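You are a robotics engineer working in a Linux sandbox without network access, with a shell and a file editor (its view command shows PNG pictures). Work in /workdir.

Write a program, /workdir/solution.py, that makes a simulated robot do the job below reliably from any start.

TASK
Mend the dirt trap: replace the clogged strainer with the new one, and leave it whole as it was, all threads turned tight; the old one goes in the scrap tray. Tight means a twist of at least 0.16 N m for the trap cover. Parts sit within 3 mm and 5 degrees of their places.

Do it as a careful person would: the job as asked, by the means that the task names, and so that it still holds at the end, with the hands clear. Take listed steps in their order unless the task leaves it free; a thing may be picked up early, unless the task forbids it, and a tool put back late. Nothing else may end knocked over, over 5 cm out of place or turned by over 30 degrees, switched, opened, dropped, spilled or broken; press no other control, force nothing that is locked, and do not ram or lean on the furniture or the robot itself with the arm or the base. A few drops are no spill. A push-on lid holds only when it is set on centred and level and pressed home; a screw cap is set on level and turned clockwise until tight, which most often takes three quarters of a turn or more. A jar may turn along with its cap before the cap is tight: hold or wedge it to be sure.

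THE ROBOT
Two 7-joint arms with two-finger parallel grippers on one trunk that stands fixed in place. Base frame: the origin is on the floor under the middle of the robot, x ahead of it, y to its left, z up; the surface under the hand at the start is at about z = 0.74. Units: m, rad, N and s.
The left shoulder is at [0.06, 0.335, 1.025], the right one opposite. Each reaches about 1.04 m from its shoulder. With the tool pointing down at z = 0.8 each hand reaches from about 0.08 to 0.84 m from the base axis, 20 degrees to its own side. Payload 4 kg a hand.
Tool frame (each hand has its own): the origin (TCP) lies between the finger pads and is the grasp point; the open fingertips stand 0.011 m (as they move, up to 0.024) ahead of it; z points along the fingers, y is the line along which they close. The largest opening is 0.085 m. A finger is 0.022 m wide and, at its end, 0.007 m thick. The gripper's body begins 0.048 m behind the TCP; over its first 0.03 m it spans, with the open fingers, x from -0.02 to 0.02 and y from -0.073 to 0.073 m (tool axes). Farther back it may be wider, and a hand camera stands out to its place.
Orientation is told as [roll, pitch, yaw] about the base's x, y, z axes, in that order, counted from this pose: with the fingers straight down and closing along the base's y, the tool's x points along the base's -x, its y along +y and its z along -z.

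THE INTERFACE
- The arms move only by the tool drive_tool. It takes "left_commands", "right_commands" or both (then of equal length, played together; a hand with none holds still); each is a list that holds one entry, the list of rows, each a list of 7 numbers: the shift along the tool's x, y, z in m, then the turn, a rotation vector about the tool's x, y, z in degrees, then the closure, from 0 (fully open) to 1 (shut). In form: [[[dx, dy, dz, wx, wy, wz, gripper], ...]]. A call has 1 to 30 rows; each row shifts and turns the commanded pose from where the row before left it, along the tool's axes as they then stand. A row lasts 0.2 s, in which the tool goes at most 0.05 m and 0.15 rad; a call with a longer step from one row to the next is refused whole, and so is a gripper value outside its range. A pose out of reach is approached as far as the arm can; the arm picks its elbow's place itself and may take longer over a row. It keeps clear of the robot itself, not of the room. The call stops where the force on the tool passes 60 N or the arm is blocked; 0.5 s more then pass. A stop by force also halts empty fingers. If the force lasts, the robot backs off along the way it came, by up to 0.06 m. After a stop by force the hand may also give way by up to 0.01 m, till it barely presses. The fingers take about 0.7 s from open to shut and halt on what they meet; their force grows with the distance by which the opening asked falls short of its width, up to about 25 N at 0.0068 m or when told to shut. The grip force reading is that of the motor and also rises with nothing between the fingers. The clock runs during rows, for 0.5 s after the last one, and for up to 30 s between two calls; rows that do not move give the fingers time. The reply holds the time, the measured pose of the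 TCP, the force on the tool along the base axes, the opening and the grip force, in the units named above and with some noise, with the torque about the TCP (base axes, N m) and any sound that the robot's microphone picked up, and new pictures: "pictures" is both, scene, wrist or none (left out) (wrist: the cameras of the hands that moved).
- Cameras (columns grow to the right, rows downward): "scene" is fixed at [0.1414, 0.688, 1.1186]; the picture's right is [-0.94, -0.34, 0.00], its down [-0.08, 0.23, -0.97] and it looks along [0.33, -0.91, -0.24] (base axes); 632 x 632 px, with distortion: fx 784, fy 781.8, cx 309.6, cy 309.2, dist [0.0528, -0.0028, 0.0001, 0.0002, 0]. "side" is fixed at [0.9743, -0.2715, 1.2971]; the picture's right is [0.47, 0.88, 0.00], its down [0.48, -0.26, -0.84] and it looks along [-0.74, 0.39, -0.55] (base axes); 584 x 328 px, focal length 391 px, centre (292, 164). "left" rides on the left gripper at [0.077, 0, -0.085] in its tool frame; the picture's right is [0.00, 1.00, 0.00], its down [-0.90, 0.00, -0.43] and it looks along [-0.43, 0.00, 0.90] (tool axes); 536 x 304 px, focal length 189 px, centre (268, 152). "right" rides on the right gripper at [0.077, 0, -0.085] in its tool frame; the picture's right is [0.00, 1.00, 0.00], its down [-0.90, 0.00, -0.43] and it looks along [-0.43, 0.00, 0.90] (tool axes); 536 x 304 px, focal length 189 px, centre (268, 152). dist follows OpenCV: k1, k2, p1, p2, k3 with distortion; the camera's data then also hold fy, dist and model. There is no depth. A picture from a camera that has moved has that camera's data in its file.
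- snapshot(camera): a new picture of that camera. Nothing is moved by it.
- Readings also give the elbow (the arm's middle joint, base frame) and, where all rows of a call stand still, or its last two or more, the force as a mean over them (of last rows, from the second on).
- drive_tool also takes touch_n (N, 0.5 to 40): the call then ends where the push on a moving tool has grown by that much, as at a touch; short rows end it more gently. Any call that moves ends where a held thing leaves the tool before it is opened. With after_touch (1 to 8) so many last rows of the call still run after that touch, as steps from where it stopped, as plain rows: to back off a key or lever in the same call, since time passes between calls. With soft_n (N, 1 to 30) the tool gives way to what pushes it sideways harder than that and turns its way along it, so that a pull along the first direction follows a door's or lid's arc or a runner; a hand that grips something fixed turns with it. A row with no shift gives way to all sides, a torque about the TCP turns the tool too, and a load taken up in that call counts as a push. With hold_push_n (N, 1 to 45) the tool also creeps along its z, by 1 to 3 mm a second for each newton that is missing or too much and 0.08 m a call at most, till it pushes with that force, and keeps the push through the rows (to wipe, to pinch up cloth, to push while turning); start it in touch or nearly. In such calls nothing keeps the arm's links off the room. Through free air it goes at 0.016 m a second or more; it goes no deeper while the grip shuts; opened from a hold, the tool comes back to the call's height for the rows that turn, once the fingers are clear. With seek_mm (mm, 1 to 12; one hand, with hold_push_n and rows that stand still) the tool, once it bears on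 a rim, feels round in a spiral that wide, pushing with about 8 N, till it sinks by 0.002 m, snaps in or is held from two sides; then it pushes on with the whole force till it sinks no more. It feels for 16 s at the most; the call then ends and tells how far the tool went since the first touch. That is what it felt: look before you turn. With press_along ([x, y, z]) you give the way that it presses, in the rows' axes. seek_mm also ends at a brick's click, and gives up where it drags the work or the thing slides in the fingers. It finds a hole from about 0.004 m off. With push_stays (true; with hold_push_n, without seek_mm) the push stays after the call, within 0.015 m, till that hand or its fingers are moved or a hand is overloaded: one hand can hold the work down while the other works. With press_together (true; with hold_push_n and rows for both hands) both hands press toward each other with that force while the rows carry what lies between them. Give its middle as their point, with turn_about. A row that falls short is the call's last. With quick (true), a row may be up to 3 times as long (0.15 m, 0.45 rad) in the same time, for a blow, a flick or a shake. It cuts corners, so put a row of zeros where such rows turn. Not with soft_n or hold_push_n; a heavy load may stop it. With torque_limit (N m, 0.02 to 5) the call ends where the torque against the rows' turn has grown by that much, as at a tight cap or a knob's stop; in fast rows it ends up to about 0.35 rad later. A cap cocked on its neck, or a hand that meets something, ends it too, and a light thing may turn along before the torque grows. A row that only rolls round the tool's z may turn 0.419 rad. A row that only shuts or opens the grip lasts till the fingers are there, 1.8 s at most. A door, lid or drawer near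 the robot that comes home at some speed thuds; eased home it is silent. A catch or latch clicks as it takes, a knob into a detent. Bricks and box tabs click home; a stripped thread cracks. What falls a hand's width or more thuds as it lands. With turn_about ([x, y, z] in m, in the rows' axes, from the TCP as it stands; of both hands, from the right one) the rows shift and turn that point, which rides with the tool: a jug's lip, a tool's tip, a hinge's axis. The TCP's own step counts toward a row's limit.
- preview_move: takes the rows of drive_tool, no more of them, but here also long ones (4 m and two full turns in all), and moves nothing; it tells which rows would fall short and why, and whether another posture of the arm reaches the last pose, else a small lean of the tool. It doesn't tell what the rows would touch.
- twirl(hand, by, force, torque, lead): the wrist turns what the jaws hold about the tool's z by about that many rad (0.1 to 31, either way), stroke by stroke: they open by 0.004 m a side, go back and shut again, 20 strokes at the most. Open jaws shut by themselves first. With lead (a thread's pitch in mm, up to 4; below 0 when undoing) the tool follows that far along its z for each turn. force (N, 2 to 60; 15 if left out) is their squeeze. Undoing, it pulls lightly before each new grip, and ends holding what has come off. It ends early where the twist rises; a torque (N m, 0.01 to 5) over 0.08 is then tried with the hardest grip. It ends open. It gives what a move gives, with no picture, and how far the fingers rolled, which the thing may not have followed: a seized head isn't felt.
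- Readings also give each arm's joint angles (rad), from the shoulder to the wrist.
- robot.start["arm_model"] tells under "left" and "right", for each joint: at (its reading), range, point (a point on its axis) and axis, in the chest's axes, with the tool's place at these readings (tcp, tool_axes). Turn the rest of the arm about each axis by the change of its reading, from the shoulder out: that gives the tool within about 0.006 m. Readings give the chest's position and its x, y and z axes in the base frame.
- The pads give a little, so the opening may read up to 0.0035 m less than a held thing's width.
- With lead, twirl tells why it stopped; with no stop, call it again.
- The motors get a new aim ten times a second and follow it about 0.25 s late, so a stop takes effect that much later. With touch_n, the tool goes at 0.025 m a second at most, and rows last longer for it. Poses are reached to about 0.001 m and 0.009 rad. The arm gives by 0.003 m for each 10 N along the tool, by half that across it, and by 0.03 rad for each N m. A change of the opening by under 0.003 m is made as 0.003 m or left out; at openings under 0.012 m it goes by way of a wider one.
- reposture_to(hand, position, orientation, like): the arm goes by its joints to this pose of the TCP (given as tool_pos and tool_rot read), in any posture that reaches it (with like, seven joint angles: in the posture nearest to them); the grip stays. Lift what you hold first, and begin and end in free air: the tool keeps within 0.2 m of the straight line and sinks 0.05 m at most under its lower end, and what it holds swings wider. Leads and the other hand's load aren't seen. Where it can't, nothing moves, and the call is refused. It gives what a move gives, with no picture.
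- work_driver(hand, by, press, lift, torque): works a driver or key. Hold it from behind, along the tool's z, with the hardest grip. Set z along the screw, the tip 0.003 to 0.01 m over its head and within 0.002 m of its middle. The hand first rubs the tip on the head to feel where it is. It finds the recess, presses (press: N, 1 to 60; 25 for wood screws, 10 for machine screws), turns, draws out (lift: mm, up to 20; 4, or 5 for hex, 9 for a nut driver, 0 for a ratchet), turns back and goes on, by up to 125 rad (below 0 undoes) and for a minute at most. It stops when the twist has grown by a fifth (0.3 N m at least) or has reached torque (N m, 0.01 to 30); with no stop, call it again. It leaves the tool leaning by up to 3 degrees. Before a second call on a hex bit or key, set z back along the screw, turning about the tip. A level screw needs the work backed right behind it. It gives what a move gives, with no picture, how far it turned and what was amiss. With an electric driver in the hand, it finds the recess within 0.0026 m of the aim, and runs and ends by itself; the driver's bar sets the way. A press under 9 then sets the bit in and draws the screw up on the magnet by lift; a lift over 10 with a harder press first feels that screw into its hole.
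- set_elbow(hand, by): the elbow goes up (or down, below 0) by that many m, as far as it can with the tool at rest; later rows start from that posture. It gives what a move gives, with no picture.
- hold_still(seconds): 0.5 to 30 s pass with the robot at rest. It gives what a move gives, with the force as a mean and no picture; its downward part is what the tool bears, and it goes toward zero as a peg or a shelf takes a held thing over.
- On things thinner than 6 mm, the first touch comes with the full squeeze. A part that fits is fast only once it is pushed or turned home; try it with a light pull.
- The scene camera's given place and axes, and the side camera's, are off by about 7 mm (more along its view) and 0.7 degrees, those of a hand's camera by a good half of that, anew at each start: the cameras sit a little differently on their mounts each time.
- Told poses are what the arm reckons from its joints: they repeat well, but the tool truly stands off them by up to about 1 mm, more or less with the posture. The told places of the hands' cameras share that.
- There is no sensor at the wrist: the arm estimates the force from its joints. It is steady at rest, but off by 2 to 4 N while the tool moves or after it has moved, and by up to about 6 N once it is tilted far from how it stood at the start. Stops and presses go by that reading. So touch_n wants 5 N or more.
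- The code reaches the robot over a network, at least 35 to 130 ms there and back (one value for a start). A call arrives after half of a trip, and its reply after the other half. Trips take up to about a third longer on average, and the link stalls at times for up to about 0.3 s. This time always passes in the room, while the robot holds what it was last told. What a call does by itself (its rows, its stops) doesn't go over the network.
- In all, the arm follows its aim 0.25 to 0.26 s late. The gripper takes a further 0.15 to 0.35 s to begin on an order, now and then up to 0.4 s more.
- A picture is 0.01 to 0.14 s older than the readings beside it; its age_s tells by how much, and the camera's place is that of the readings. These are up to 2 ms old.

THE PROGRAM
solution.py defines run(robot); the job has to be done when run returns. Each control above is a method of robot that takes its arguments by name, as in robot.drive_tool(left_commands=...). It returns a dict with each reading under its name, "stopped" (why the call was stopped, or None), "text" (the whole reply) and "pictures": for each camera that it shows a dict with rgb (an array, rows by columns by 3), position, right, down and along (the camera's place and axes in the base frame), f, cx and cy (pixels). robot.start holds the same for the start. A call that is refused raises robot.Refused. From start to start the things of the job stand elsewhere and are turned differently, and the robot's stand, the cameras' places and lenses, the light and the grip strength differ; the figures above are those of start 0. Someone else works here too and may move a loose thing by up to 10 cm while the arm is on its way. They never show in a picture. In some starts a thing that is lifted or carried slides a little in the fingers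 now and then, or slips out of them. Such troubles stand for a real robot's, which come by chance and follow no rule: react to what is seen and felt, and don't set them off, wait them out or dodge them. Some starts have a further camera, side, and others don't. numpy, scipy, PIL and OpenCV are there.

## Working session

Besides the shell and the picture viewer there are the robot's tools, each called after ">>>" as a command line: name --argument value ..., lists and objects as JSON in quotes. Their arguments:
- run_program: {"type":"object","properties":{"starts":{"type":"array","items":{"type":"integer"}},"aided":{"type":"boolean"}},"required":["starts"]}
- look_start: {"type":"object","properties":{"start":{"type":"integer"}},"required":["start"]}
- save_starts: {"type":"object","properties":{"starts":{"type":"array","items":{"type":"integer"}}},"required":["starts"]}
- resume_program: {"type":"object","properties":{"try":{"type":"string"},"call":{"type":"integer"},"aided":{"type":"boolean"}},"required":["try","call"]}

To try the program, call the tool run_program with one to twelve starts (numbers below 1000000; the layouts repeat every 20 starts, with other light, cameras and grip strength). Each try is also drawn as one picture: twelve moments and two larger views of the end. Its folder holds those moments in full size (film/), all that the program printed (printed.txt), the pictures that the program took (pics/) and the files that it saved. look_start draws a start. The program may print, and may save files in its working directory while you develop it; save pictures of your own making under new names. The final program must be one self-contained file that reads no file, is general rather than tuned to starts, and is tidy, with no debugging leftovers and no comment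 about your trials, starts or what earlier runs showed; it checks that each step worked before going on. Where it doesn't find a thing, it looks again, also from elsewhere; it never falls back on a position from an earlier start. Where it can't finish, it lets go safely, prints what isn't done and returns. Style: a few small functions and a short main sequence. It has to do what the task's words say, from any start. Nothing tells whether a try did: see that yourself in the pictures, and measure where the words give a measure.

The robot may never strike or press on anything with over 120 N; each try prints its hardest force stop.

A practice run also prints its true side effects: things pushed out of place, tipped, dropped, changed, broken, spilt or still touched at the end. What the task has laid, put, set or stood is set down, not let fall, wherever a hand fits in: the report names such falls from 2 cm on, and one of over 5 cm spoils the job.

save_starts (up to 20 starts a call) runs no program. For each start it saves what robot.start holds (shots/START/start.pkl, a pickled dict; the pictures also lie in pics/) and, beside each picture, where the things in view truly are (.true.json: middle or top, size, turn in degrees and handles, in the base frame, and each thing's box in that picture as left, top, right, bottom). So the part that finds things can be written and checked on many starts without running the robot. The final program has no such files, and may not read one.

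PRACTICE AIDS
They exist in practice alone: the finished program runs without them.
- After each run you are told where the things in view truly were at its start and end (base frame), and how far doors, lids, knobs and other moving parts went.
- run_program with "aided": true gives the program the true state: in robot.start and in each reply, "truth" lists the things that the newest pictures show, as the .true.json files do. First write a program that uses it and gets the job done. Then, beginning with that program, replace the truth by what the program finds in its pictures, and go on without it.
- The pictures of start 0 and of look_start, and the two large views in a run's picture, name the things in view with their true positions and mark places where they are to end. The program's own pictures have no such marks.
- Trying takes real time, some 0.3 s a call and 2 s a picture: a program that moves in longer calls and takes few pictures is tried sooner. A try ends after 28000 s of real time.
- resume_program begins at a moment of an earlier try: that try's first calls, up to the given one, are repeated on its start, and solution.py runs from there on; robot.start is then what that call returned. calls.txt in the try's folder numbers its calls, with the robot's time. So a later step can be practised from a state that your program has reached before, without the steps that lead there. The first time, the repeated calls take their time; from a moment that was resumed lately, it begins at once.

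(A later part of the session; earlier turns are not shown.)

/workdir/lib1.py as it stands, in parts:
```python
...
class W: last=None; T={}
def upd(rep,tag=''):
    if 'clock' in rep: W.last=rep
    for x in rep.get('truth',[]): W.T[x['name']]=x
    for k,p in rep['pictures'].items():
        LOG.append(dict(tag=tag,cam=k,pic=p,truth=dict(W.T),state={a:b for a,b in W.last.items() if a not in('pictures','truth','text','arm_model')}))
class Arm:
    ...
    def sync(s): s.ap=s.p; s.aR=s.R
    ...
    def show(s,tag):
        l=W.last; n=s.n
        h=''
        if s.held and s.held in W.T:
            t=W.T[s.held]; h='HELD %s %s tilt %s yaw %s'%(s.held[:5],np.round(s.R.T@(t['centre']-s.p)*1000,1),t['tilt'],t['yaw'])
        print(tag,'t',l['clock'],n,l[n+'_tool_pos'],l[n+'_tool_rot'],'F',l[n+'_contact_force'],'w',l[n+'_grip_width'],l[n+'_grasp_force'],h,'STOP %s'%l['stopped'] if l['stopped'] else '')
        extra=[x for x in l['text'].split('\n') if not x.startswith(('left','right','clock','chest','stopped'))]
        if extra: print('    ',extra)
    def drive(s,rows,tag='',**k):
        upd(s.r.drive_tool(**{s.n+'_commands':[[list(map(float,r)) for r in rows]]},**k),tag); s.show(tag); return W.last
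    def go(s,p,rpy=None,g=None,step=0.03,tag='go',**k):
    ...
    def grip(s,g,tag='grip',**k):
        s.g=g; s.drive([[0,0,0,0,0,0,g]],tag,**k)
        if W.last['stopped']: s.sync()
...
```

```bash
cd /workdir; for i in 0 2 3 5 6 9; do echo "== $i"; grep -A1 -E "^twirl\{'by': -|^gripped on" runs/006_start$i/printed.txt | cut -c1-230 | grep -v '^--'; done; echo; echo == 6; sed -n '/^lifted clogged/,/^LOST/p' runs/006_start6/printed.txt | cut -c1-230; echo == 1; head -14 runs/006_start1/printed.txt | cut -c1-200; cat runs/006_start11/calls.txt | tr '\n' ';'
```

```text
== 0
gripped on t 19.1 right [0.4196, 0.0105, 0.8221] [0.002, 0.002, 0.002] F [-0.2, -0.4, 0.0] w 0.05 24.7 HELD trap  [-0.4 -0.5 10.1] tilt 0 yaw -180.0 
twirl{'by': -25, 'force': 30, 'lead': -2} t 84.4 right [0.4205, 0.0111, 0.8259] [-0.009, -0.002, 1.229] F [-0.2, -0.7, 0.3] w 0.0744 0.0 HELD trap  [ 1.2  0.2 10.9] tilt 0 yaw 70.0 
     ['fingers rolled: -10.647', 'strokes: 5']
twirl{'by': -25, 'force': 30, 'lead': -2} t 164.3 right [0.42, 0.0108, 0.8308] [0.007, -0.011, -0.752] F [0.5, 0.0, 0.7] w 0.074 0.0 HELD trap  [-0.4 -0.7 12.8] tilt 0 yaw -107.0 
     ['fingers rolled: -10.612', 'strokes: 6']
twirl{'by': -25, 'force': 30, 'lead': -2} t 210.6 right [0.4193, 0.0106, 0.8434] [-0.031, 0.002, 1.316] F [0.3, -0.2, -2.3] w 0.0488 24.2 HELD trap  [-0.6  0.1 20.4] tilt 2 yaw -3.0 STOP it has come off its thread and is still hel
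     ['fingers rolled: -6.126', 'strokes: 6']
== 2
gripped on t 18.3 right [0.4197, 0.0104, 0.8219] [0.002, 0.002, 0.0] F [-0.5, 1.1, -0.7] w 0.05 39.5 HELD trap  [-0.3 -0.4  9.9] tilt 0 yaw -180.0 
twirl{'by': -25, 'force': 30, 'lead': -2} t 83.4 right [0.4202, 0.0108, 0.8267] [-0.004, -0.002, 1.224] F [-0.8, 0.9, -1.3] w 0.074 0.0 HELD trap  [ 0.8 -0.  11.7] tilt 0 yaw 70.0 
     ['fingers rolled: -10.664', 'strokes: 5']
twirl{'by': -25, 'force': 30, 'lead': -2} t 154.5 right [0.4196, 0.0101, 0.8367] [0.003, -0.007, 1.231] F [0.4, -0.1, -2.2] w 0.05 39.9 HELD trap  [ 0.1 -0.5 13.7] tilt 1 yaw 71.0 STOP it has come off its thread and is still held
     ['fingers rolled: -12.566', 'strokes: 5']
== 3
gripped on t 20.4 right [0.5202, -0.0901, 0.8222] [0.002, 0.0, -0.002] F [-0.5, -0.5, -0.8] w 0.0499 22.5 HELD trap  [ 0.2  0.1 10.2] tilt 0 yaw -180.0 
twirl{'by': -25, 'force': 30, 'lead': -2} t 83.9 right [0.5199, -0.0903, 0.8262] [0.004, 0.002, 0.88] F [-0.4, 0.1, -0.1] w 0.0744 0.1 HELD trap  [-0.3  0.1 11.2] tilt 0 yaw 51.0 
     ['fingers rolled: -10.315', 'strokes: 5']
twirl{'by': -25, 'force': 30, 'lead': -2} t 155.3 right [0.5192, -0.0901, 0.8352] [-0.008, -0.002, 0.873] F [-0.7, -0.4, -1.6] w 0.0499 22.5 HELD trap  [-0.6 -0.5 11.2] tilt 0 yaw 51.0 STOP it has come off its thread and is still 
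     ['fingers rolled: -12.566', 'strokes: 5']
== 5
gripped on t 18.2 right [0.42, 0.0104, 0.8219] [0.0, -0.002, 0.005] F [-0.1, -0.3, -0.3] w 0.05 25.5 HELD trap  [ 0.  -0.4  9.9] tilt 0 yaw -180.0 
twirl{'by': -25, 'force': 30, 'lead': -2} t 82.9 right [0.4191, 0.0104, 0.8259] [0.003, -0.01, 1.227] F [0.1, -1.5, 0.3] w 0.0743 0.1 HELD trap  [ 0.2 -1.  10.9] tilt 0 yaw 71.0 
     ['fingers rolled: -10.647', 'strokes: 5']
twirl{'by': -25, 'force': 30, 'lead': -2} t 136.7 right [0.4193, 0.0101, 0.8351] [0.003, -0.005, 1.241] F [0.9, -0.7, -0.5] w 0.05 25.7 HELD trap  [-0.1 -0.7 12.1] tilt 1 yaw -109.0 STOP it has come off its thread and is still hel
     ['fingers rolled: -9.425', 'strokes: 4']
== 6
gripped on t 19.2 left [0.5202, 0.0101, 0.822] [0.0, 0.003, 0.0] F [1.0, -0.3, -0.6] w 0.0501 34.1 HELD trap  [ 0.2 -0.1 10. ] tilt 0 yaw -180.0 
twirl{'by': -25, 'force': 30, 'lead': -2} t 93.3 left [0.5191, 0.0098, 0.8283] [-0.004, -0.007, -0.871] F [1.2, 1.0, -0.2] w 0.0739 0.2 HELD trap  [-0.3  0.9 11.3] tilt 0 yaw -49.0 
     ['fingers rolled: -14.853', 'strokes: 6']
twirl{'by': -25, 'force': 30, 'lead': -2} t 148.1 left [0.5185, 0.0095, 0.8365] [0.011, -0.014, -0.349] F [0.2, -0.9, -0.9] w 0.0501 34.6 HELD trap  [-0.1  0.5 13.5] tilt 1 yaw 163.0 STOP it has come off its thread and is still he
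     ['fingers rolled: -9.948', 'strokes: 4']
== 9
gripped on t 17.1 right [0.4195, 0.0603, 0.8219] [-0.002, -0.002, -0.002] F [-1.1, 0.5, 1.0] w 0.0499 31.5 HELD trap  [-0.5 -0.3  9.9] tilt 0 yaw -180.0 
twirl{'by': -25, 'force': 30, 'lead': -2} t 82.0 right [0.4197, 0.0603, 0.826] [-0.007, 0.002, 1.223] F [-0.6, 0.6, -0.1] w 0.0741 0.0 HELD trap  [ 0.2 -0.3 11. ] tilt 0 yaw 71.0 
     ['fingers rolled: -10.664', 'strokes: 5']
twirl{'by': -25, 'force': 30, 'lead': -2} t 135.8 right [0.4202, 0.0599, 0.834] [0.003, -0.005, 1.229] F [-0.1, 1.2, -0.8] w 0.0499 31.1 HELD trap  [ 0.   0.2 11. ] tilt 1 yaw -109.0 STOP it has come off its thread and is still he
     ['fingers rolled: -9.425', 'strokes: 4']

== 6
lifted clogged strainer t 171.3 left [0.5196, 0.0099, 0.8723] [0.0, 0.007, -0.003] F [0.7, 0.5, -0.3] w 0.03 35.1 HELD clogg [-0.6  0.1 30.3] tilt 0 yaw -180.0 
half t 172.6 left [0.5884, 0.0349, 0.8716] [0.0, 0.007, -0.003] F [-0.1, -1.2, -0.9] w 0.03 34.7 HELD clogg [ 0.2  1.1 29.6] tilt 0 yaw -180.0 
carried clogged strainer t 174.1 left [0.6531, 0.0569, 0.872] [0.0, -0.002, 0.0] F [-0.8, 0.5, 0.2] w 0.03 34.6 HELD clogg [ 0.2  1.1 30. ] tilt 0 yaw -180.0 
aim t 174.8 left [0.654, 0.0564, 0.8716] [0.0, -0.002, -0.009] F [-0.7, -0.5, 1.2] w 0.03 34.5 HELD clogg [ 0.1  0.6 30.6] tilt 0 yaw 180.0 
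low clogged strainer t 177.8 left [0.6561, 0.0568, 0.81] [0.0, -0.002, -0.009] F [-0.3, -0.7, 1.6] w 0.03 35.1 HELD clogg [ 0.2  1.2 30. ] tilt 0 yaw 180.0 
touch t 180.4 left [0.6571, 0.0569, 0.8024] [0.0, -0.002, -0.009] F [-0.1, -0.2, 0.2] w 0.03 34.1 HELD clogg [ 0.2  1.1 30.4] tilt 0 yaw 180.0 STOP stopped in row 9 (left hand): the force on the tool changed by as much as was aske
grip t 181.5 left [0.6572, 0.0569, 0.8024] [0.0, -0.002, -0.009] F [0.0, -0.2, 0.1] w 0.0596 0.1 HELD clogg [ 0.3  1.1 30.4] tilt 0 yaw 180.0 
left clogged strainer t 182.7 left [0.6546, 0.0555, 0.8706] [0.0, -0.002, -0.009] F [-0.3, -0.7, -0.9] w 0.0596 0.0  
    {'name': 'clogged strainer', 'centre': [0.657, 0.058, 0.772], 'size': [0.03, 0.03, 0.056], 'yaw': 180.0, 'tilt': 0, 'foot_top_z': [0.744, 0.8]}
go t 183.7 left [0.6526, 0.0537, 0.8846] [0.002, -0.003, -0.023] F [0.1, -0.3, -0.5] w 0.0596 0.1  
over new strainer t 184.9 left [0.6523, 0.0536, 0.8845] [0.002, -0.003, -0.023] F [-0.7, 0.0, -0.6] w 0.0851 0.1  
near new strainer t 186.9 left [0.6325, 0.0933, 0.842] [0.002, -0.003, -0.023] F [-0.6, -0.3, -0.2] w 0.0683 0.1  
near new strainer t 188.3 left [0.6021, 0.1066, 0.8237] [0.0, -0.005, -0.023] F [1.1, 0.2, 0.0] w 0.0683 0.2  
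near new strainer t 189.5 left [0.5801, 0.1067, 0.8171] [0.0, -0.005, -0.023] F [1.7, 0.2, -0.4] w 0.0683 0.1  
near new strainer t 190.6 left [0.567, 0.103, 0.7969] [0.002, -0.003, -0.023] F [0.5, -1.1, -0.5] w 0.0683 0.0  
gripped new strainer t 192.6 left [0.5672, 0.103, 0.7973] [0.002, -0.003, -0.023] F [0.6, -1.0, -0.7] w 0.0 28.5 HELD new s [25.4  2.4 29.2] tilt 0 yaw 67.0 
lifted new strainer t 194.2 left [0.5672, 0.1029, 0.8715] [0.002, -0.005, -0.023] F [0.4, -0.4, -1.1] w 0.0 27.9 HELD new s [ 25.8   2.3 103.4] tilt 0 yaw 67.0 
LOST new strainer
== 1
go t 2.9 left [0.3794, 0.4501, 1.0599] [-0.003, -0.003, -0.002] F [0.7, -1.0, -2.1] w 0.0853 0.0  
calib t 5.7 right [0.4702, -0.0898, 0.9492] [-0.004, -0.002, 0.0] F [-1.9, -0.6, -1.3] w 0.0853 0.0  
calib t 6.8 right [0.4996, -0.0402, 0.8902] [0.295, 0.005, 0.004] F [-2.1, -1.0, -2.4] w 0.0853 0.0  
calib t 9.3 right [0.4703, -0.0897, 0.8796] [0.0, -0.003, 1.199] F [-0.6, -0.5, -1.1] w 0.0853 0.0  
calib t 11.7 right [0.52, -0.0904, 0.8796] [-0.004, 0.298, -0.007] F [-1.7, 0.8, 0.2] w 0.0853 0.1  
calib t 13.1 right [0.5054, -0.091, 0.8793] [-0.033, 0.216, -0.338] F [-0.2, -0.1, 0.5] w 0.0853 0.0  
calib t 15.1 right [0.4933, -0.0978, 0.8809] [0.108, 0.091, 0.524] F [-2.4, 0.0, -0.9] w 0.0853 0.1  
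calib t 16.0 right [0.4785, -0.0959, 0.8232] [0.106, 0.092, 0.52] F [0.0, 0.1, -0.5] w 0.0853 0.1  
gripped on t 17.9 right [0.4758, -0.0883, 0.8266] [0.114, 0.087, 0.529] F [-7.1, 9.5, 4.4] w 0.052 36.4 HELD trap  [ 4.6 -0.3 15.1] tilt 0 yaw 180.0 
twirl{'by': -25, 'force': 30, 'lead': -2} t 94.7 right [0.4717, -0.0903, 0.8381] [-0.017, 0.136, -0.351] F [-2.2, 0.2, -0.8] w 0.064 0.1 HELD trap  [-1.2  0.1 21.1] tilt 0 yaw -33.0 
     ['fingers rolled: -14.853', 'strokes: 6']
twirl{'by': -25, 'force': 30, 'lead': -2} t 151.2 right [0.472, -0.0878, 0.8468] [-0.117, 0.058, -1.388] F [-0.1, 1.4, -1.3] w 0.0724 0.1 HELD trap  [-3.5  1.  28.7] tilt 0 yaw -142.0 STOP it turns to
     ['fingers rolled: -4.381', 'strokes: 5']
twirl{'by': -25, 'force': 30, 'lead': -2} t 216.1 right [0.4775, -0.0922, 0.8644] [-0.13, -0.003, -1.844] F [-2.7, -0.4, -1.3] w 0.0 29.3 HELD trap  [ 0.2 -1.7 47. ] tilt 0 yaw -139.0 STOP the grip sh
1 2.4 s drive_tool;2 4.7 s drive_tool;3 5.9 s drive_tool;4 8.4 s drive_tool;5 10.7 s drive_tool;6 13.1 s drive_tool;7 15.5 s drive_tool;8 16.4 s drive_tool;9 18.3 s drive_tool;10 83.7 s twirl;11 169.3 s twirl;12 182.7 s twirl;13 196.7 s twirl;14 198.5 s drive_tool;15 201.1 s hold_still;16 201.1 s snapshot;17 201.2 s snapshot;
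```

View /workdir/runs/006_start11/film.png

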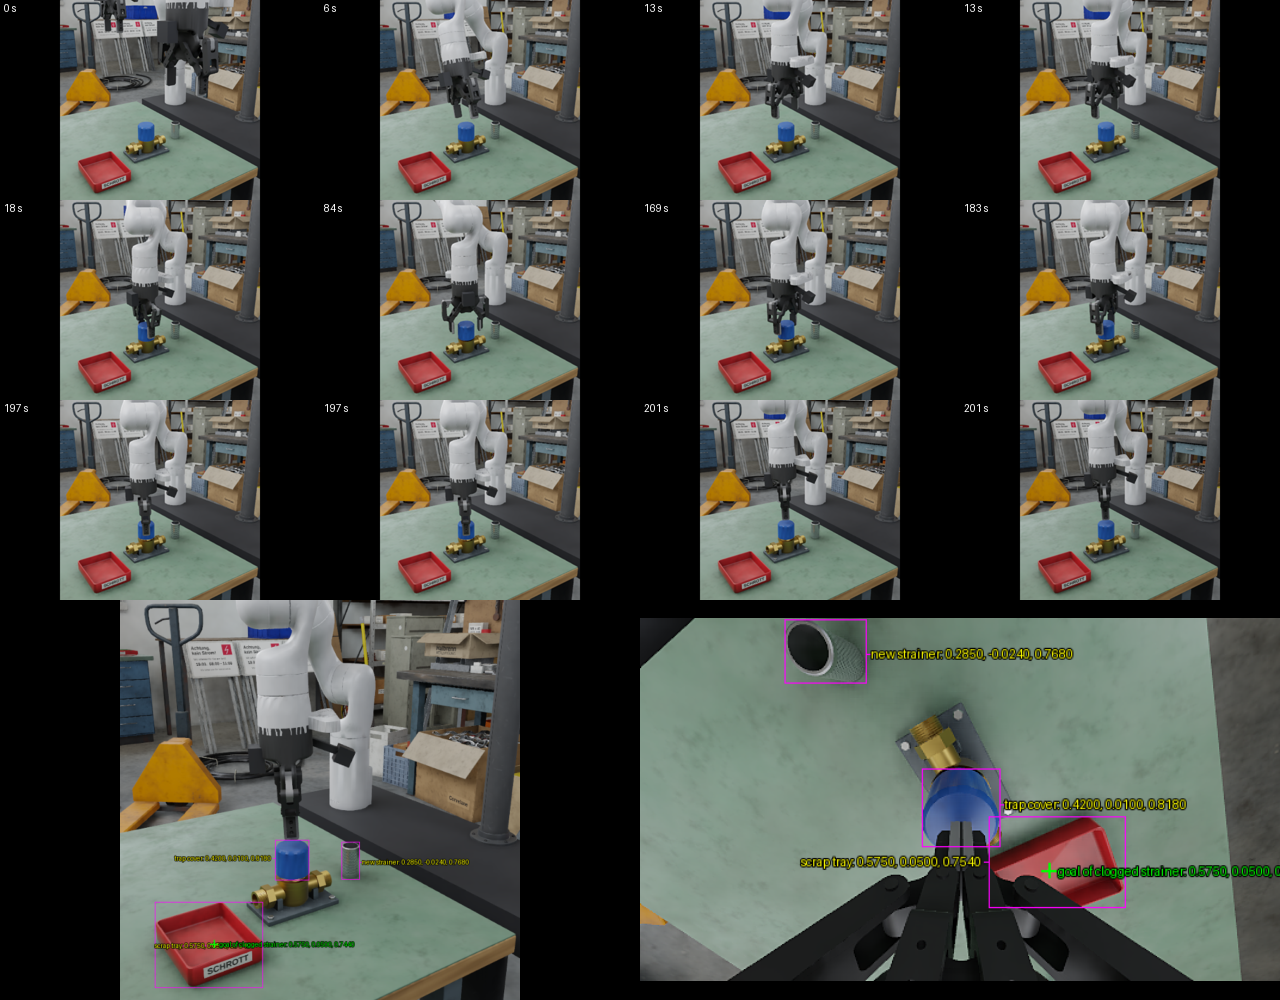

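```bash
cd /workdir; cp solution.py base1.py; sed -i "s/'F',l\[n+'_contact_force'\],/'F',l[n+'_contact_force'],'T',l[n+'_ft_torque'],'q7',l[n+'_joint angles'][6],/" lib1.py; cat lib1.py > solution.py; cat >> solution.py <<'E'
def run(robot):
    upd(robot.start); upd(robot.snapshot(camera='scene'))
    A=Arm(robot,'right'); A.held='trap cover'; A.g=0.1
    A.show('start')
    tot=10.647
    def roll(a,lead=0,n=None,tag='roll'):
        n=n or int(np.ceil(abs(a)/0.3))
        A.drive([[0,0,a/6.283*lead/n,0,0,np.degrees(a)/n,A.g]]*n,tag); A.sync()
    z=0.8255
    for s in range(4):
        A.g=0.1; A.grip(0.1); roll(3.0)
        yaw=W.last['right_tool_rot'][2]
        A.go([0.42,0.0102,z],[0,0,yaw]); A.go([0.42,0.0102,z],[0,0,yaw])
        A.grip(1)
        k=1 if s<2 else 6
        for i in range(k):
            roll(-3.0/k,0.002,tag='undo %.2f'%(tot+3.0/k)); tot+=3.0/k
            print('      ',W.T['trap cover']['foot_top_z'])
        z+=0.001
    for i in range(4): A.drive([[0,0,-0.002,0,0,0,1]],'pull')
E
```

```text
(no output)
```

>>> resume_program --try "runs/006_start11" --call 10 --aided true

```text
start 11: the program ran to its end; ended at 134 s after 39 calls; force stops 0; side effects: trap cover is still touched; picture: runs/007_start11/film.png
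truly, at the start (base frame, m): new strainer middle [0.285, -0.024, 0.768], turned -148.0 degrees; trap cover middle [0.42, 0.01, 0.812], turned -180.0 degrees; trap scrap top [0.575, 0.05, 0.744], turned -180.0 degrees; scrap tray middle [0.575, 0.05, 0.754], turned -180.0 degrees
truly, at the end (base frame, m): new strainer middle [0.285, -0.024, 0.768], turned -148.0 degrees; trap cover middle [0.419, 0.009, 0.827], turned 39.0 degrees; trap scrap top [0.575, 0.05, 0.744], turned -180.0 degrees; scrap tray middle [0.575, 0.05, 0.754], turned -180.0 degrees
 yaw -132.0 
go t 122.8 right [0.4194, 0.0104, 0.8286] [-0.002, -0.002, -1.768] F [-0.6, 1.6, 0.6] T [-0.12, -0.04, -0.05] q7 1.004 w 0.0768 0.0 HELD trap  [-0.3  0.7 10.6] tilt 0 yaw -132.0 
go t 123.6 right [0.4194, 0.0105, 0.8287] [-0.002, -0.002, -1.779] F [-1.5, 1.8, 0.6] T [-0.14, -0.17, -0.06] q7 0.997 w 0.0768 0.1 HELD trap  [-0.3  0.7 10.7] tilt 0 yaw -132.0 
grip t 125.4 right [0.4195, 0.0101, 0.8287] [-0.002, -0.002, -1.779] F [-1.5, 1.8, 0.9] T [-0.04, -0.18, 0.02] q7 0.997 w 0.0499 39.2 HELD trap  [ 0.   0.5 10.7] tilt 0 yaw -133.0 
undo 20.15 t 126.4 right [0.4196, 0.0101, 0.8287] [0.003, -0.004, -1.276] F [0.5, 0.5, 0.3] T [0.03, 0.06, -0.03] q7 1.314 w 0.0499 39.3 HELD trap  [-0.2  0.3 10.7] tilt 0 yaw -104.0 
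       [0.796, 0.84]
undo 20.65 t 127.4 right [0.4197, 0.0101, 0.8289] [0.009, -0.004, -0.777] F [0.7, 4.1, -1.5] T [-0.23, -0.2, -0.08] q7 1.703 w 0.0499 38.8 HELD trap  [-0.2  0.  10.9] tilt 1 yaw -75.0 
       [0.796, 0.841]
undo 21.15 t 128.3 right [0.4199, 0.0102, 0.8288] [0.007, -0.005, -0.269] F [1.9, 3.4, -0.8] T [0.06, -0.34, 0.08] q7 2.122 w 0.0499 38.6 HELD trap  [-0.1 -0.2 10.8] tilt 0 yaw -46.0 
       [0.796, 0.841]
undo 21.65 t 129.3 right [0.4201, 0.0104, 0.8294] [0.002, -0.005, 0.227] F [-0.1, 3.6, -0.5] T [0.0, -0.31, 0.14] q7 2.522 w 0.0499 39.1 HELD trap  [ 0.2 -0.4 10.4] tilt 0 yaw -18.0 
       [0.797, 0.841]
undo 22.15 t 130.2 right [0.4201, 0.0105, 0.8298] [0.004, -0.007, 0.731] F [1.7, 4.0, -1.5] T [-0.06, -0.17, 0.17] q7 2.763 w 0.0499 39.5 HELD trap  [ 0.5 -0.3 10.8] tilt 0 yaw 11.0 
       [0.797, 0.841]
undo 22.65 t 131.2 right [0.4198, 0.0105, 0.8303] [-0.002, -0.002, 1.229] F [1.6, 4.6, -1.7] T [0.06, -0.23, -0.06] q7 3.007 w 0.0499 39.3 HELD trap  [ 0.4 -0.3 11.3] tilt 0 yaw 39.0 
       [0.797, 0.841]
pull t 131.9 right [0.4197, 0.0102, 0.8307] [-0.002, -0.002, 1.227] F [1.1, 3.6, -2.0] T [-0.11, -0.27, -0.06] q7 2.99 w 0.0499 38.9 HELD trap  [ 1.1 -0.7 10.7] tilt 0 yaw 39.0 
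pull t 132.7 right [0.4195, 0.0095, 0.8334] [-0.003, -0.005, 1.225] F [0.8, 2.7, -0.3] T [-0.1, -0.18, 0.03] q7 2.967 w 0.0499 38.8 HELD trap  [ 0.7  0.3 10.4] tilt 0 yaw 39.0 
pull t 133.4 right [0.4195, 0.0095, 0.8352] [-0.002, -0.001, 1.224] F [-0.1, 1.5, -0.7] T [-0.16, -0.18, -0.09] q7 2.971 w 0.0499 39.6 HELD trap  [ 0.7  0.3 10.2] tilt 0 yaw 39.0 
pull t 134.2 right [0.4195, 0.0098, 0.8372] [-0.002, -0.003, 1.224] F [0.3, 1.4, -0.4] T [-0.13, -0.12, -0.12] q7 2.972 w 0.0499 38.8 HELD trap  [ 1.   0.2 10.2] tilt 0 yaw 39.0
```

```bash
cd /workdir; d=$(ls -d runs/*_start11 | tail -1); echo $d; cut -c1-220 $d/printed.txt
```

```text
runs/007_start11
start t 83.7 right [0.42, 0.0103, 0.8272] [0.009, -0.007, 1.237] F [-0.5, 1.0, -0.8] T [-0.02, -0.21, 0.04] q7 2.93 w 0.0739 0.1 HELD trap  [ 0.4 -0.2 12.2] tilt 0 yaw 71.0 
     ['fingers rolled: -10.647', 'strokes: 5']
grip t 85.0 right [0.42, 0.0103, 0.8272] [0.009, -0.007, 1.237] F [-0.5, 1.1, -0.8] T [-0.03, -0.21, 0.03] q7 2.93 w 0.0771 0.1 HELD trap  [ 0.4 -0.2 12.2] tilt 0 yaw 71.0 
roll t 87.9 right [0.4197, 0.0101, 0.8272] [-0.008, 0.011, -1.773] F [-0.2, 1.3, -0.8] T [-0.13, -0.03, -0.03] q7 1.037 w 0.0771 0.0 HELD trap  [-0.2  0.4 12.2] tilt 0 yaw 71.0 
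go t 88.7 right [0.4205, 0.0103, 0.8253] [-0.003, -0.002, -1.76] F [0.7, 1.2, -0.3] T [-0.11, 0.04, -0.08] q7 1.035 w 0.0771 0.1 HELD trap  [-0.4 -0.4 10.3] tilt 0 yaw 71.0 
go t 89.4 right [0.4203, 0.0102, 0.8252] [0.004, -0.005, -1.768] F [0.7, 1.9, -0.1] T [-0.24, 0.08, -0.16] q7 1.019 w 0.0771 0.1 HELD trap  [-0.2 -0.3 10.2] tilt 0 yaw 71.0 
grip t 91.2 right [0.4197, 0.0103, 0.8254] [0.002, -0.005, -1.768] F [0.9, 1.8, 0.0] T [-0.22, 0.09, -0.13] q7 1.021 w 0.0496 39.3 HELD trap  [-0.2  0.3 10.4] tilt 0 yaw 71.0 
undo 13.65 t 94.0 right [0.42, 0.0108, 0.8264] [0.0, -0.007, 1.232] F [-2.9, 2.5, -1.4] T [0.26, 0.08, -0.02] q7 2.656 w 0.0496 39.2 HELD trap  [ 0.8 -0.3 10.4] tilt 0 yaw -117.0 
       [0.794, 0.838]
grip t 95.3 right [0.4204, 0.0102, 0.8265] [0.002, 0.002, 1.23] F [0.3, 1.5, -1.8] T [-0.11, -0.05, -0.02] q7 2.66 w 0.0763 0.1 HELD trap  [ 0.3  0.3 10.5] tilt 0 yaw -117.0 
roll t 98.1 right [0.4199, 0.0106, 0.8265] [-0.002, 0.0, -1.772] F [0.0, 1.2, -0.3] T [-0.13, -0.04, 0.04] q7 1.035 w 0.0763 0.0 HELD trap  [-0.6  0.2 10.5] tilt 0 yaw -117.0 
go t 98.9 right [0.4201, 0.0102, 0.8266] [-0.002, 0.0, -1.77] F [0.4, 1.1, -0.5] T [-0.11, -0.05, -0.03] q7 1.035 w 0.0763 0.0 HELD trap  [-0.2 -0.  10.6] tilt 0 yaw -117.0 
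go t 99.6 right [0.4201, 0.0101, 0.8267] [0.007, -0.004, -1.769] F [0.3, 1.3, -0.5] T [-0.05, 0.0, -0.03] q7 1.026 w 0.0763 0.0 HELD trap  [-0.1 -0.2 10.7] tilt 0 yaw -117.0 
grip t 101.9 right [0.4196, 0.0101, 0.8268] [0.005, -0.003, -1.77] F [-0.2, 1.2, -0.3] T [-0.04, -0.04, 0.0] q7 1.028 w 0.0487 38.9 HELD trap  [ 0.   0.4 10.8] tilt 0 yaw -117.0 
undo 16.65 t 104.6 right [0.4201, 0.011, 0.8279] [0.0, -0.007, 1.235] F [-2.8, 2.1, -0.9] T [0.7, -0.01, -0.01] q7 2.662 w 0.0487 39.7 HELD trap  [ 1.1 -0.2 10.9] tilt 0 yaw 55.0 
       [0.795, 0.839]
grip t 106.1 right [0.4202, 0.0109, 0.8279] [0.0, -0.007, 1.235] F [0.4, 0.0, -1.3] T [0.22, -0.06, -0.02] q7 2.662 w 0.0768 0.1 HELD trap  [ 1.  -0.1 10.9] tilt 0 yaw 56.0 
roll t 108.9 right [0.4208, 0.0098, 0.8277] [0.004, -0.002, -1.775] F [-0.9, 1.8, 0.0] T [-0.14, -0.19, -0.1] q7 1.023 w 0.0768 0.1 HELD trap  [ 0.1 -0.9 10.7] tilt 0 yaw 56.0 
go t 109.6 right [0.4195, 0.0105, 0.8273] [0.004, -0.004, -1.77] F [-0.5, 1.7, 0.9] T [-0.02, -0.21, -0.06] q7 1.025 w 0.0768 0.0 HELD trap  [-0.3  0.5 10.3] tilt 0 yaw 56.0 
go t 110.4 right [0.4196, 0.0105, 0.8275] [-0.003, 0.0, -1.768] F [-0.5, 1.8, 0.6] T [-0.05, -0.28, -0.02] q7 1.031 w 0.0768 0.2 HELD trap  [-0.4  0.5 10.5] tilt 0 yaw 56.0 
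grip t 112.2 right [0.4199, 0.0104, 0.8276] [-0.003, 0.0, -1.768] F [-0.5, 1.9, 0.7] T [-0.06, -0.26, -0.02] q7 1.03 w 0.0496 39.6 HELD trap  [-0.4  0.2 10.6] tilt 0 yaw 56.0 
undo 17.15 t 113.2 right [0.42, 0.0105, 0.8278] [-0.002, 0.0, -1.271] F [0.6, 0.9, -0.2] T [0.0, -0.01, -0.17] q7 1.349 w 0.0496 39.4 HELD trap  [-0.5 -0.1  9.8] tilt 0 yaw 85.0 
       [0.796, 0.84]
undo 17.65 t 114.1 right [0.4199, 0.0106, 0.828] [-0.002, 0.0, -0.766] F [-0.4, 0.7, -0.5] T [0.08, -0.23, 0.26] q7 1.74 w 0.0496 39.5 HELD trap  [-0.5 -0.3 10. ] tilt 0 yaw 114.0 
       [0.796, 0.84]
undo 18.15 t 115.1 right [0.4199, 0.0106, 0.8282] [-0.002, -0.002, -0.27] F [0.5, 1.0, 0.3] T [0.12, -0.1, 0.03] q7 2.147 w 0.0496 38.9 HELD trap  [-0.2 -0.5 10.2] tilt 0 yaw 142.0 
       [0.796, 0.84]
undo 18.65 t 116.1 right [0.4199, 0.0107, 0.8283] [-0.002, -0.002, 0.23] F [-0.9, 1.6, -0.1] T [0.09, -0.15, 0.03] q7 2.545 w 0.0496 39.3 HELD trap  [ 0.1 -0.7 10.3] tilt 0 yaw 171.0 
       [0.796, 0.84]
undo 19.15 t 117.0 right [0.4197, 0.0102, 0.8285] [0.004, -0.004, 0.728] F [-0.2, 1.9, 1.0] T [-0.25, -0.21, -0.16] q7 2.784 w 0.0496 39.0 HELD trap  [-0.  -0.4 10.5] tilt 0 yaw -161.0 
       [0.796, 0.84]
undo 19.65 t 118.0 right [0.4197, 0.0103, 0.8285] [0.0, -0.003, 1.229] F [0.7, 1.7, -1.6] T [0.03, -0.05, 0.0] q7 3.026 w 0.0496 39.3 HELD trap  [ 0.2 -0.4 10.5] tilt 0 yaw -132.0 
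       [0.796, 0.84]
grip t 119.1 right [0.4197, 0.0103, 0.8285] [0.0, -0.003, 1.227] F [0.5, 1.5, -1.0] T [0.03, -0.05, 0.0] q7 3.026 w 0.0768 0.0 HELD trap  [ 0.2 -0.4 10.5] tilt 0 yaw -132.0 
roll t 122.1 right [0.4205, 0.0106, 0.8288] [-0.002, 0.0, -1.775] F [-0.8, 1.9, 0.9] T [-0.18, 0.02, -0.05] q7 1.002 w 0.0768 0.1 HELD trap  [-0.7 -0.3 10.8] tilt 0 yaw -132.0 
go t 122.8 right [0.4194, 0.0104, 0.8286] [-0.002, -0.002, -1.768] F [-0.6, 1.6, 0.6] T [-0.12, -0.04, -0.05] q7 1.004 w 0.0768 0.0 HELD trap  [-0.3  0.7 10.6] tilt 0 yaw -132.0 
go t 123.6 right [0.4194, 0.0105, 0.8287] [-0.002, -0.002, -1.779] F [-1.5, 1.8, 0.6] T [-0.14, -0.17, -0.06] q7 0.997 w 0.0768 0.1 HELD trap  [-0.3  0.7 10.7] tilt 0 yaw -132.0 
grip t 125.4 right [0.4195, 0.0101, 0.8287] [-0.002, -0.002, -1.779] F [-1.5, 1.8, 0.9] T [-0.04, -0.18, 0.02] q7 0.997 w 0.0499 39.2 HELD trap  [ 0.   0.5 10.7] tilt 0 yaw -133.0 
undo 20.15 t 126.4 right [0.4196, 0.0101, 0.8287] [0.003, -0.004, -1.276] F [0.5, 0.5, 0.3] T [0.03, 0.06, -0.03] q7 1.314 w 0.0499 39.3 HELD trap  [-0.2  0.3 10.7] tilt 0 yaw -104.0 
       [0.796, 0.84]
undo 20.65 t 127.4 right [0.4197, 0.0101, 0.8289] [0.009, -0.004, -0.777] F [0.7, 4.1, -1.5] T [-0.23, -0.2, -0.08] q7 1.703 w 0.0499 38.8 HELD trap  [-0.2  0.  10.9] tilt 1 yaw -75.0 
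       [0.796, 0.841]
undo 21.15 t 128.3 right [0.4199, 0.0102, 0.8288] [0.007, -0.005, -0.269] F [1.9, 3.4, -0.8] T [0.06, -0.34, 0.08] q7 2.122 w 0.0499 38.6 HELD trap  [-0.1 -0.2 10.8] tilt 0 yaw -46.0 
       [0.796, 0.841]
undo 21.65 t 129.3 right [0.4201, 0.0104, 0.8294] [0.002, -0.005, 0.227] F [-0.1, 3.6, -0.5] T [0.0, -0.31, 0.14] q7 2.522 w 0.0499 39.1 HELD trap  [ 0.2 -0.4 10.4] tilt 0 yaw -18.0 
       [0.797, 0.841]
undo 22.15 t 130.2 right [0.4201, 0.0105, 0.8298] [0.004, -0.007, 0.731] F [1.7, 4.0, -1.5] T [-0.06, -0.17, 0.17] q7 2.763 w 0.0499 39.5 HELD trap  [ 0.5 -0.3 10.8] tilt 0 yaw 11.0 
       [0.797, 0.841]
undo 22.65 t 131.2 right [0.4198, 0.0105, 0.8303] [-0.002, -0.002, 1.229] F [1.6, 4.6, -1.7] T [0.06, -0.23, -0.06] q7 3.007 w 0.0499 39.3 HELD trap  [ 0.4 -0.3 11.3] tilt 0 yaw 39.0 
       [0.797, 0.841]
pull t 131.9 right [0.4197, 0.0102, 0.8307] [-0.002, -0.002, 1.227] F [1.1, 3.6, -2.0] T [-0.11, -0.27, -0.06] q7 2.99 w 0.0499 38.9 HELD trap  [ 1.1 -0.7 10.7] tilt 0 yaw 39.0 
pull t 132.7 right [0.4195, 0.0095, 0.8334] [-0.003, -0.005, 1.225] F [0.8, 2.7, -0.3] T [-0.1, -0.18, 0.03] q7 2.967 w 0.0499 38.8 HELD trap  [ 0.7  0.3 10.4] tilt 0 yaw 39.0 
pull t 133.4 right [0.4195, 0.0095, 0.8352] [-0.002, -0.001, 1.224] F [-0.1, 1.5, -0.7] T [-0.16, -0.18, -0.09] q7 2.971 w 0.0499 39.6 HELD trap  [ 0.7  0.3 10.2] tilt 0 yaw 39.0 
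pull t 134.2 right [0.4195, 0.0098, 0.8372] [-0.002, -0.003, 1.224] F [0.3, 1.4, -0.4] T [-0.13, -0.12, -0.12] q7 2.972 w 0.0499 38.8 HELD trap  [ 1.   0.2 10.2] tilt 0 yaw 39.0 
```

```bash
cd /workdir; cat lib1.py > solution.py; cat >> solution.py <<'E'
def run(robot):
    upd(robot.start); upd(robot.snapshot(camera='scene'))
    A=Arm(robot,'right'); A.held='trap cover'; A.g=0.1
    A.show('start')
    def roll(a,lead=0,n=None,tag='roll',**k):
        n=n or int(np.ceil(abs(a)/0.1))
        A.drive([[0,0,a/6.283*lead/n,0,0,np.degrees(a)/n,A.g]]*n,tag,**k); A.sync()
    def pull():
        for i in range(2): A.drive([[0,0,-0.002,0,0,0,1]],'pull')
        A.drive([[0,0,0.004,0,0,0,1]],'back')
    A.go([0.42,0.0102,0.8285],[0,0,-1.0]); A.go([0.42,0.0102,0.8285],[0,0,-1.0])
    A.grip(1); pull()
    roll(-0.4,tag='ccw',torque_limit=0.5); pull()
    roll(0.5,0.002,tag='cw',torque_limit=0.5); roll(-1.0,0.002,tag='ccw',torque_limit=0.5); pull()
    roll(1.5,0.002,tag='cw',torque_limit=0.5); roll(-2.5,0.002,tag='ccw',torque_limit=0.5); pull()
E
```

```text
(no output)
```

>>> resume_program --try "runs/006_start11" --call 11 --aided true

```text
start 11: the program ran to its end; ended at 197 s after 21 calls; force stops 0; side effects: trap cover is still touched; picture: runs/008_start11/film.png
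truly, at the start (base frame, m): new strainer middle [0.285, -0.024, 0.768], turned -148.0 degrees; trap cover middle [0.42, 0.01, 0.812], turned -180.0 degrees; trap scrap top [0.575, 0.05, 0.744], turned -180.0 degrees; scrap tray middle [0.575, 0.05, 0.754], turned -180.0 degrees
truly, at the end (base frame, m): new strainer middle [0.285, -0.024, 0.768], turned -148.0 degrees; trap cover middle [0.42, 0.01, 0.818], turned -1.0 degrees; trap scrap top [0.575, 0.05, 0.744], turned -180.0 degrees; scrap tray middle [0.575, 0.05, 0.754], turned -180.0 degrees; dial lid middle [0.82, -0.05, 0.746], turned -180.0 degrees
1.03 w 0.0496 39.3 HELD trap  [-0.2 -0.5 11.1] tilt 0 yaw -110.0 
ccw t 176.7 right [0.4201, 0.0107, 0.829] [0.0, 0.0, -0.597] F [0.0, 1.6, 1.9] T [-0.08, 0.05, -0.02] q7 1.361 w 0.0496 39.1 HELD trap  [-0.3 -0.6 11. ] tilt 0 yaw -87.0 
pull t 177.5 right [0.4199, 0.0102, 0.8296] [0.0, 0.0, -0.599] F [0.4, 0.9, -1.4] T [0.03, 0.02, -0.03] q7 1.36 w 0.0496 39.2 HELD trap  [-0.2 -0.1 10.6] tilt 0 yaw -87.0 
pull t 178.2 right [0.4202, 0.01, 0.8322] [0.0, -0.002, -0.599] F [0.9, 0.5, -1.9] T [0.09, 0.14, -0.08] q7 1.361 w 0.0496 38.9 HELD trap  [ 0.2 -0.1 11.2] tilt 0 yaw -87.0 
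back t 179.0 right [0.4202, 0.0105, 0.8292] [0.002, 0.0, -0.599] F [1.7, 0.8, 0.9] T [0.09, 0.29, -0.03] q7 1.36 w 0.0496 39.7 HELD trap  [-0.1 -0.5 11.2] tilt 0 yaw -87.0 
cw t 180.5 right [0.4199, 0.0103, 0.8291] [0.0, 0.0, -1.098] F [0.3, 1.0, 1.3] T [-0.12, -0.13, -0.22] q7 0.951 w 0.0496 38.7 HELD trap  [-0.3 -0.  11.1] tilt 0 yaw -116.0 
ccw t 183.1 right [0.4197, 0.0106, 0.8292] [0.002, -0.002, -0.101] F [0.3, 2.5, 2.0] T [-0.14, -0.13, 0.16] q7 1.768 w 0.0496 39.1 HELD trap  [-0.3 -0.6 11.2] tilt 0 yaw -58.0 
pull t 184.0 right [0.42, 0.0103, 0.8297] [0.002, -0.002, -0.103] F [0.3, 2.2, -1.8] T [-0.09, -0.19, 0.15] q7 1.766 w 0.0496 38.8 HELD trap  [-0.  -0.3 10.7] tilt 0 yaw -59.0 
pull t 184.7 right [0.42, 0.0101, 0.832] [0.002, -0.002, -0.103] F [-1.0, 2.6, -1.9] T [-0.24, -0.25, 0.07] q7 1.77 w 0.0496 39.5 HELD trap  [ 0.  -0.1 11. ] tilt 0 yaw -59.0 
back t 185.5 right [0.4199, 0.0104, 0.8293] [0.002, -0.002, -0.103] F [-1.2, 1.7, -0.2] T [-0.07, -0.2, 0.0] q7 1.768 w 0.0496 39.1 HELD trap  [-0.1 -0.4 11.3] tilt 0 yaw -59.0 
cw t 189.0 right [0.4198, 0.0102, 0.8288] [0.0, 0.0, -1.599] F [0.5, 1.5, -1.7] T [-0.25, -0.2, -0.01] q7 0.545 w 0.0496 38.7 HELD trap  [-0.2  0.2 10.8] tilt 0 yaw -144.0 
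ccw t 194.6 right [0.42, 0.0108, 0.8292] [0.0, -0.002, 0.906] F [-0.1, 2.0, 2.6] T [-0.28, 0.07, -0.08] q7 2.623 w 0.0496 39.3 HELD trap  [ 0.7 -0.5 11.2] tilt 0 yaw -1.0 
pull t 195.3 right [0.42, 0.0105, 0.83] [0.0, -0.004, 0.902] F [0.8, 2.8, -1.4] T [-0.12, 0.06, -0.05] q7 2.62 w 0.0496 39.5 HELD trap  [ 0.4 -0.3 11. ] tilt 0 yaw -1.0 
pull t 196.2 right [0.4198, 0.0104, 0.8324] [0.0, -0.002, 0.901] F [-0.2, 1.7, -1.6] T [-0.14, 0.04, -0.01] q7 2.621 w 0.0496 38.8 HELD trap  [ 0.2 -0.4 11.4] tilt 0 yaw -1.0 
back t 197.0 right [0.4202, 0.0106, 0.8291] [0.0, -0.002, 0.901] F [-0.4, 0.9, 0.5] T [0.0, 0.03, -0.01] q7 2.62 w 0.0496 39.6 HELD trap  [ 0.6 -0.2 11.1] tilt 0 yaw -1.0
```

```bash
cd /workdir; d=$(ls -d runs/*_start11 | tail -1); echo $d; cut -c1-250 $d/printed.txt | head -14
```

```text
runs/008_start11
start t 169.3 right [0.4203, 0.0096, 0.8328] [0.002, 0.021, -1.154] F [0.2, 1.6, -1.2] T [-0.16, -0.23, 0.01] q7 0.927 w 0.0739 0.1 HELD trap  [ 0.2 -0.1 14.8] tilt 0 yaw -110.0 STOP it turns too hard, or the strokes slip, at about 1.26 N m
     ['fingers rolled: -9.844', 'strokes: 7']
go t 170.4 right [0.4196, 0.0102, 0.8277] [-0.002, 0.0, -1.002] F [-0.8, 1.0, -0.5] T [-0.08, -0.19, 0.03] q7 1.03 w 0.0771 0.1 HELD trap  [-0.4  0.2  9.7] tilt 0 yaw -110.0 
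go t 171.1 right [0.42, 0.0103, 0.8289] [-0.002, 0.0, -1.004] F [-0.4, 1.5, -0.8] T [-0.16, -0.16, -0.04] q7 1.03 w 0.0771 0.0 HELD trap  [-0.3 -0.1 10.9] tilt 0 yaw -110.0 
grip t 173.0 right [0.4202, 0.0104, 0.8291] [0.0, 0.0, -1.004] F [-0.9, 0.9, 1.7] T [-0.15, -0.18, -0.04] q7 1.03 w 0.0496 38.8 HELD trap  [-0.2 -0.4 11.1] tilt 0 yaw -110.0 
pull t 173.7 right [0.4202, 0.0104, 0.8292] [0.0, 0.0, -1.004] F [0.0, 1.9, -3.1] T [-0.13, -0.2, -0.05] q7 1.03 w 0.0496 39.1 HELD trap  [-0.2 -0.4 11.2] tilt 0 yaw -110.0 
pull t 174.6 right [0.4202, 0.01, 0.8328] [0.0, 0.0, -1.004] F [0.0, 0.5, -1.2] T [0.09, -0.21, -0.04] q7 1.031 w 0.0496 39.4 HELD trap  [ 0.1 -0.2 10.8] tilt 0 yaw -110.0 
back t 175.4 right [0.4203, 0.0104, 0.8291] [0.0, 0.0, -1.004] F [-0.8, 2.2, 0.2] T [-0.22, -0.35, 0.06] q7 1.03 w 0.0496 39.3 HELD trap  [-0.2 -0.5 11.1] tilt 0 yaw -110.0 
ccw t 176.7 right [0.4201, 0.0107, 0.829] [0.0, 0.0, -0.597] F [0.0, 1.6, 1.9] T [-0.08, 0.05, -0.02] q7 1.361 w 0.0496 39.1 HELD trap  [-0.3 -0.6 11. ] tilt 0 yaw -87.0 
pull t 177.5 right [0.4199, 0.0102, 0.8296] [0.0, 0.0, -0.599] F [0.4, 0.9, -1.4] T [0.03, 0.02, -0.03] q7 1.36 w 0.0496 39.2 HELD trap  [-0.2 -0.1 10.6] tilt 0 yaw -87.0 
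pull t 178.2 right [0.4202, 0.01, 0.8322] [0.0, -0.002, -0.599] F [0.9, 0.5, -1.9] T [0.09, 0.14, -0.08] q7 1.361 w 0.0496 38.9 HELD trap  [ 0.2 -0.1 11.2] tilt 0 yaw -87.0 
back t 179.0 right [0.4202, 0.0105, 0.8292] [0.002, 0.0, -0.599] F [1.7, 0.8, 0.9] T [0.09, 0.29, -0.03] q7 1.36 w 0.0496 39.7 HELD trap  [-0.1 -0.5 11.2] tilt 0 yaw -87.0 
cw t 180.5 right [0.4199, 0.0103, 0.8291] [0.0, 0.0, -1.098] F [0.3, 1.0, 1.3] T [-0.12, -0.13, -0.22] q7 0.951 w 0.0496 38.7 HELD trap  [-0.3 -0.  11.1] tilt 0 yaw -116.0 
ccw t 183.1 right [0.4197, 0.0106, 0.8292] [0.002, -0.002, -0.101] F [0.3, 2.5, 2.0] T [-0.14, -0.13, 0.16] q7 1.768 w 0.0496 39.1 HELD trap  [-0.3 -0.6 11.2] tilt 0 yaw -58.0 
```

```bash
cd /workdir; tail -4 runs/006_start3/calls.txt; cat lib1.py > solution.py; cat >> solution.py <<'E'
def run(robot):
    upd(robot.start); upd(robot.snapshot(camera='scene'))
    A=Arm(robot,'right'); A.held='trap cover'; A.g=0.1
    A.show('start')
    def roll(a,lead=0,n=None,tag='roll',**k):
        n=n or int(np.ceil(abs(a)/0.1))
        A.drive([[0,0,a/6.283*lead/n,0,0,np.degrees(a)/n,A.g]]*n,tag,**k)
    A.go([0.52,-0.09,0.822],[0,0,0.3]); A.go([0.52,-0.09,0.822],[0,0,0.3])
    A.grip(1)
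    for i in range(40): roll(0.05,0.002)
    for i in range(30): roll(-0.05,0.002,tag='back')
E
```

```text
62 228.3 s drive_tool
63 297.6 s twirl
64 321.8 s twirl
65 323.1 s drive_tool
```

>>> resume_program --try "runs/006_start3" --call 63 --aided true

```text
start 3: the program ran to its end; ended at 356 s after 74 calls; force stops 0; side effects: trap cover is still touched; picture: runs/009_start3/film.png
truly, at the start (base frame, m): new strainer middle [0.389, -0.03, 0.768], turned -1.0 degrees; trap cover middle [0.52, -0.09, 0.812], turned -180.0 degrees; trap scrap top [0.675, -0.05, 0.744], turned -180.0 degrees; scrap tray middle [0.675, -0.05, 0.754], turned -180.0 degrees
truly, at the end (base frame, m): new strainer middle [0.519, -0.09, 0.798], turned -1.0 degrees; trap cover middle [0.52, -0.09, 0.813], turned 99.0 degrees; clogged strainer middle [0.658, -0.059, 0.772], turned -180.0 degrees; trap scrap top [0.675, -0.05, 0.744], turned -180.0 degrees; scrap tray middle [0.675, -0.05, 0.754], turned -180.0 degrees; dial lid middle [0.92, -0.15, 0.746], turned -180.0 degrees
lt 0 yaw 58.0 
back t 346.2 right [0.5198, -0.09, 0.8219] [-0.005, -0.01, 0.464] F [-0.2, -1.0, 3.9] T [0.22, 0.21, -0.06] q7 -2.217 w 0.0496 23.0 HELD trap  [-0.1 -0.   9.9] tilt 0 yaw 61.0 
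back t 347.0 right [0.5198, -0.09, 0.8219] [-0.006, -0.01, 0.513] F [-0.3, -0.7, 3.9] T [0.14, 0.09, -0.13] q7 -2.169 w 0.0496 22.6 HELD trap  [-0.1 -0.   9.9] tilt 0 yaw 64.0 
back t 347.8 right [0.5198, -0.09, 0.8219] [-0.005, -0.009, 0.566] F [0.0, 0.0, 3.5] T [0.07, 0.12, -0.08] q7 -2.117 w 0.0496 22.2 HELD trap  [-0.1 -0.1  9.9] tilt 0 yaw 67.0 
back t 348.6 right [0.5198, -0.09, 0.8219] [-0.007, -0.009, 0.615] F [0.0, 0.1, 2.0] T [0.05, -0.08, 0.0] q7 -2.07 w 0.0496 22.6 HELD trap  [-0.1 -0.   9.9] tilt 0 yaw 70.0 
back t 349.3 right [0.5198, -0.09, 0.8219] [-0.007, -0.007, 0.663] F [-0.7, -0.5, 2.5] T [0.1, 0.03, -0.13] q7 -2.021 w 0.0496 22.5 HELD trap  [-0.1 -0.1  9.9] tilt 0 yaw 73.0 
back t 350.1 right [0.5198, -0.0899, 0.8219] [-0.007, -0.005, 0.718] F [0.1, 0.1, 2.4] T [0.13, 0.12, -0.14] q7 -1.969 w 0.0496 22.6 HELD trap  [-0.  -0.1  8.9] tilt 0 yaw 76.0 
back t 350.9 right [0.5198, -0.0899, 0.822] [-0.007, -0.005, 0.759] F [0.3, 0.0, 1.4] T [0.1, 0.12, -0.11] q7 -1.927 w 0.0496 22.9 HELD trap  [-0.  -0.1  9. ] tilt 0 yaw 78.0 
back t 351.6 right [0.5198, -0.0899, 0.822] [-0.007, -0.004, 0.815] F [0.2, 0.8, 2.2] T [-0.01, 0.09, -0.08] q7 -1.874 w 0.0496 22.5 HELD trap  [-0.  -0.2  9. ] tilt 0 yaw 82.0 
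back t 352.4 right [0.5198, -0.0899, 0.822] [-0.007, -0.002, 0.859] F [-0.6, 0.2, 2.7] T [-0.08, -0.05, -0.03] q7 -1.831 w 0.0496 22.7 HELD trap  [-0.  -0.2  9. ] tilt 0 yaw 84.0 
back t 353.2 right [0.5199, -0.0898, 0.822] [-0.009, 0.002, 0.913] F [-1.3, 0.0, 2.4] T [0.0, -0.06, -0.06] q7 -1.778 w 0.0496 22.5 HELD trap  [ 0.1 -0.1  9. ] tilt 0 yaw 87.0 
back t 353.9 right [0.5198, -0.0898, 0.822] [-0.009, 0.002, 0.961] F [-1.8, 0.7, 2.8] T [-0.14, -0.13, -0.14] q7 -1.73 w 0.0496 22.8 HELD trap  [ 0.  -0.2  9. ] tilt 0 yaw 90.0 
back t 354.7 right [0.5198, -0.0898, 0.822] [-0.009, 0.002, 1.014] F [-1.9, 0.2, 3.6] T [-0.07, -0.26, -0.06] q7 -1.679 w 0.0496 22.5 HELD trap  [ 0.  -0.2  9. ] tilt 0 yaw 93.0 
back t 355.5 right [0.5198, -0.0898, 0.822] [-0.009, 0.003, 1.066] F [-1.6, -0.3, 5.6] T [-0.13, -0.05, -0.08] q7 -1.628 w 0.0496 22.7 HELD trap  [ 0.1 -0.2  9. ] tilt 0 yaw 96.0 
back t 356.2 right [0.5198, -0.0898, 0.822] [-0.009, 0.002, 1.112] F [-1.1, 0.4, 6.8] T [-0.23, 0.01, -0.12] q7 -1.583 w 0.0496 22.7 HELD trap  [ 0.1 -0.2  9. ] tilt 0 yaw 99.0
```

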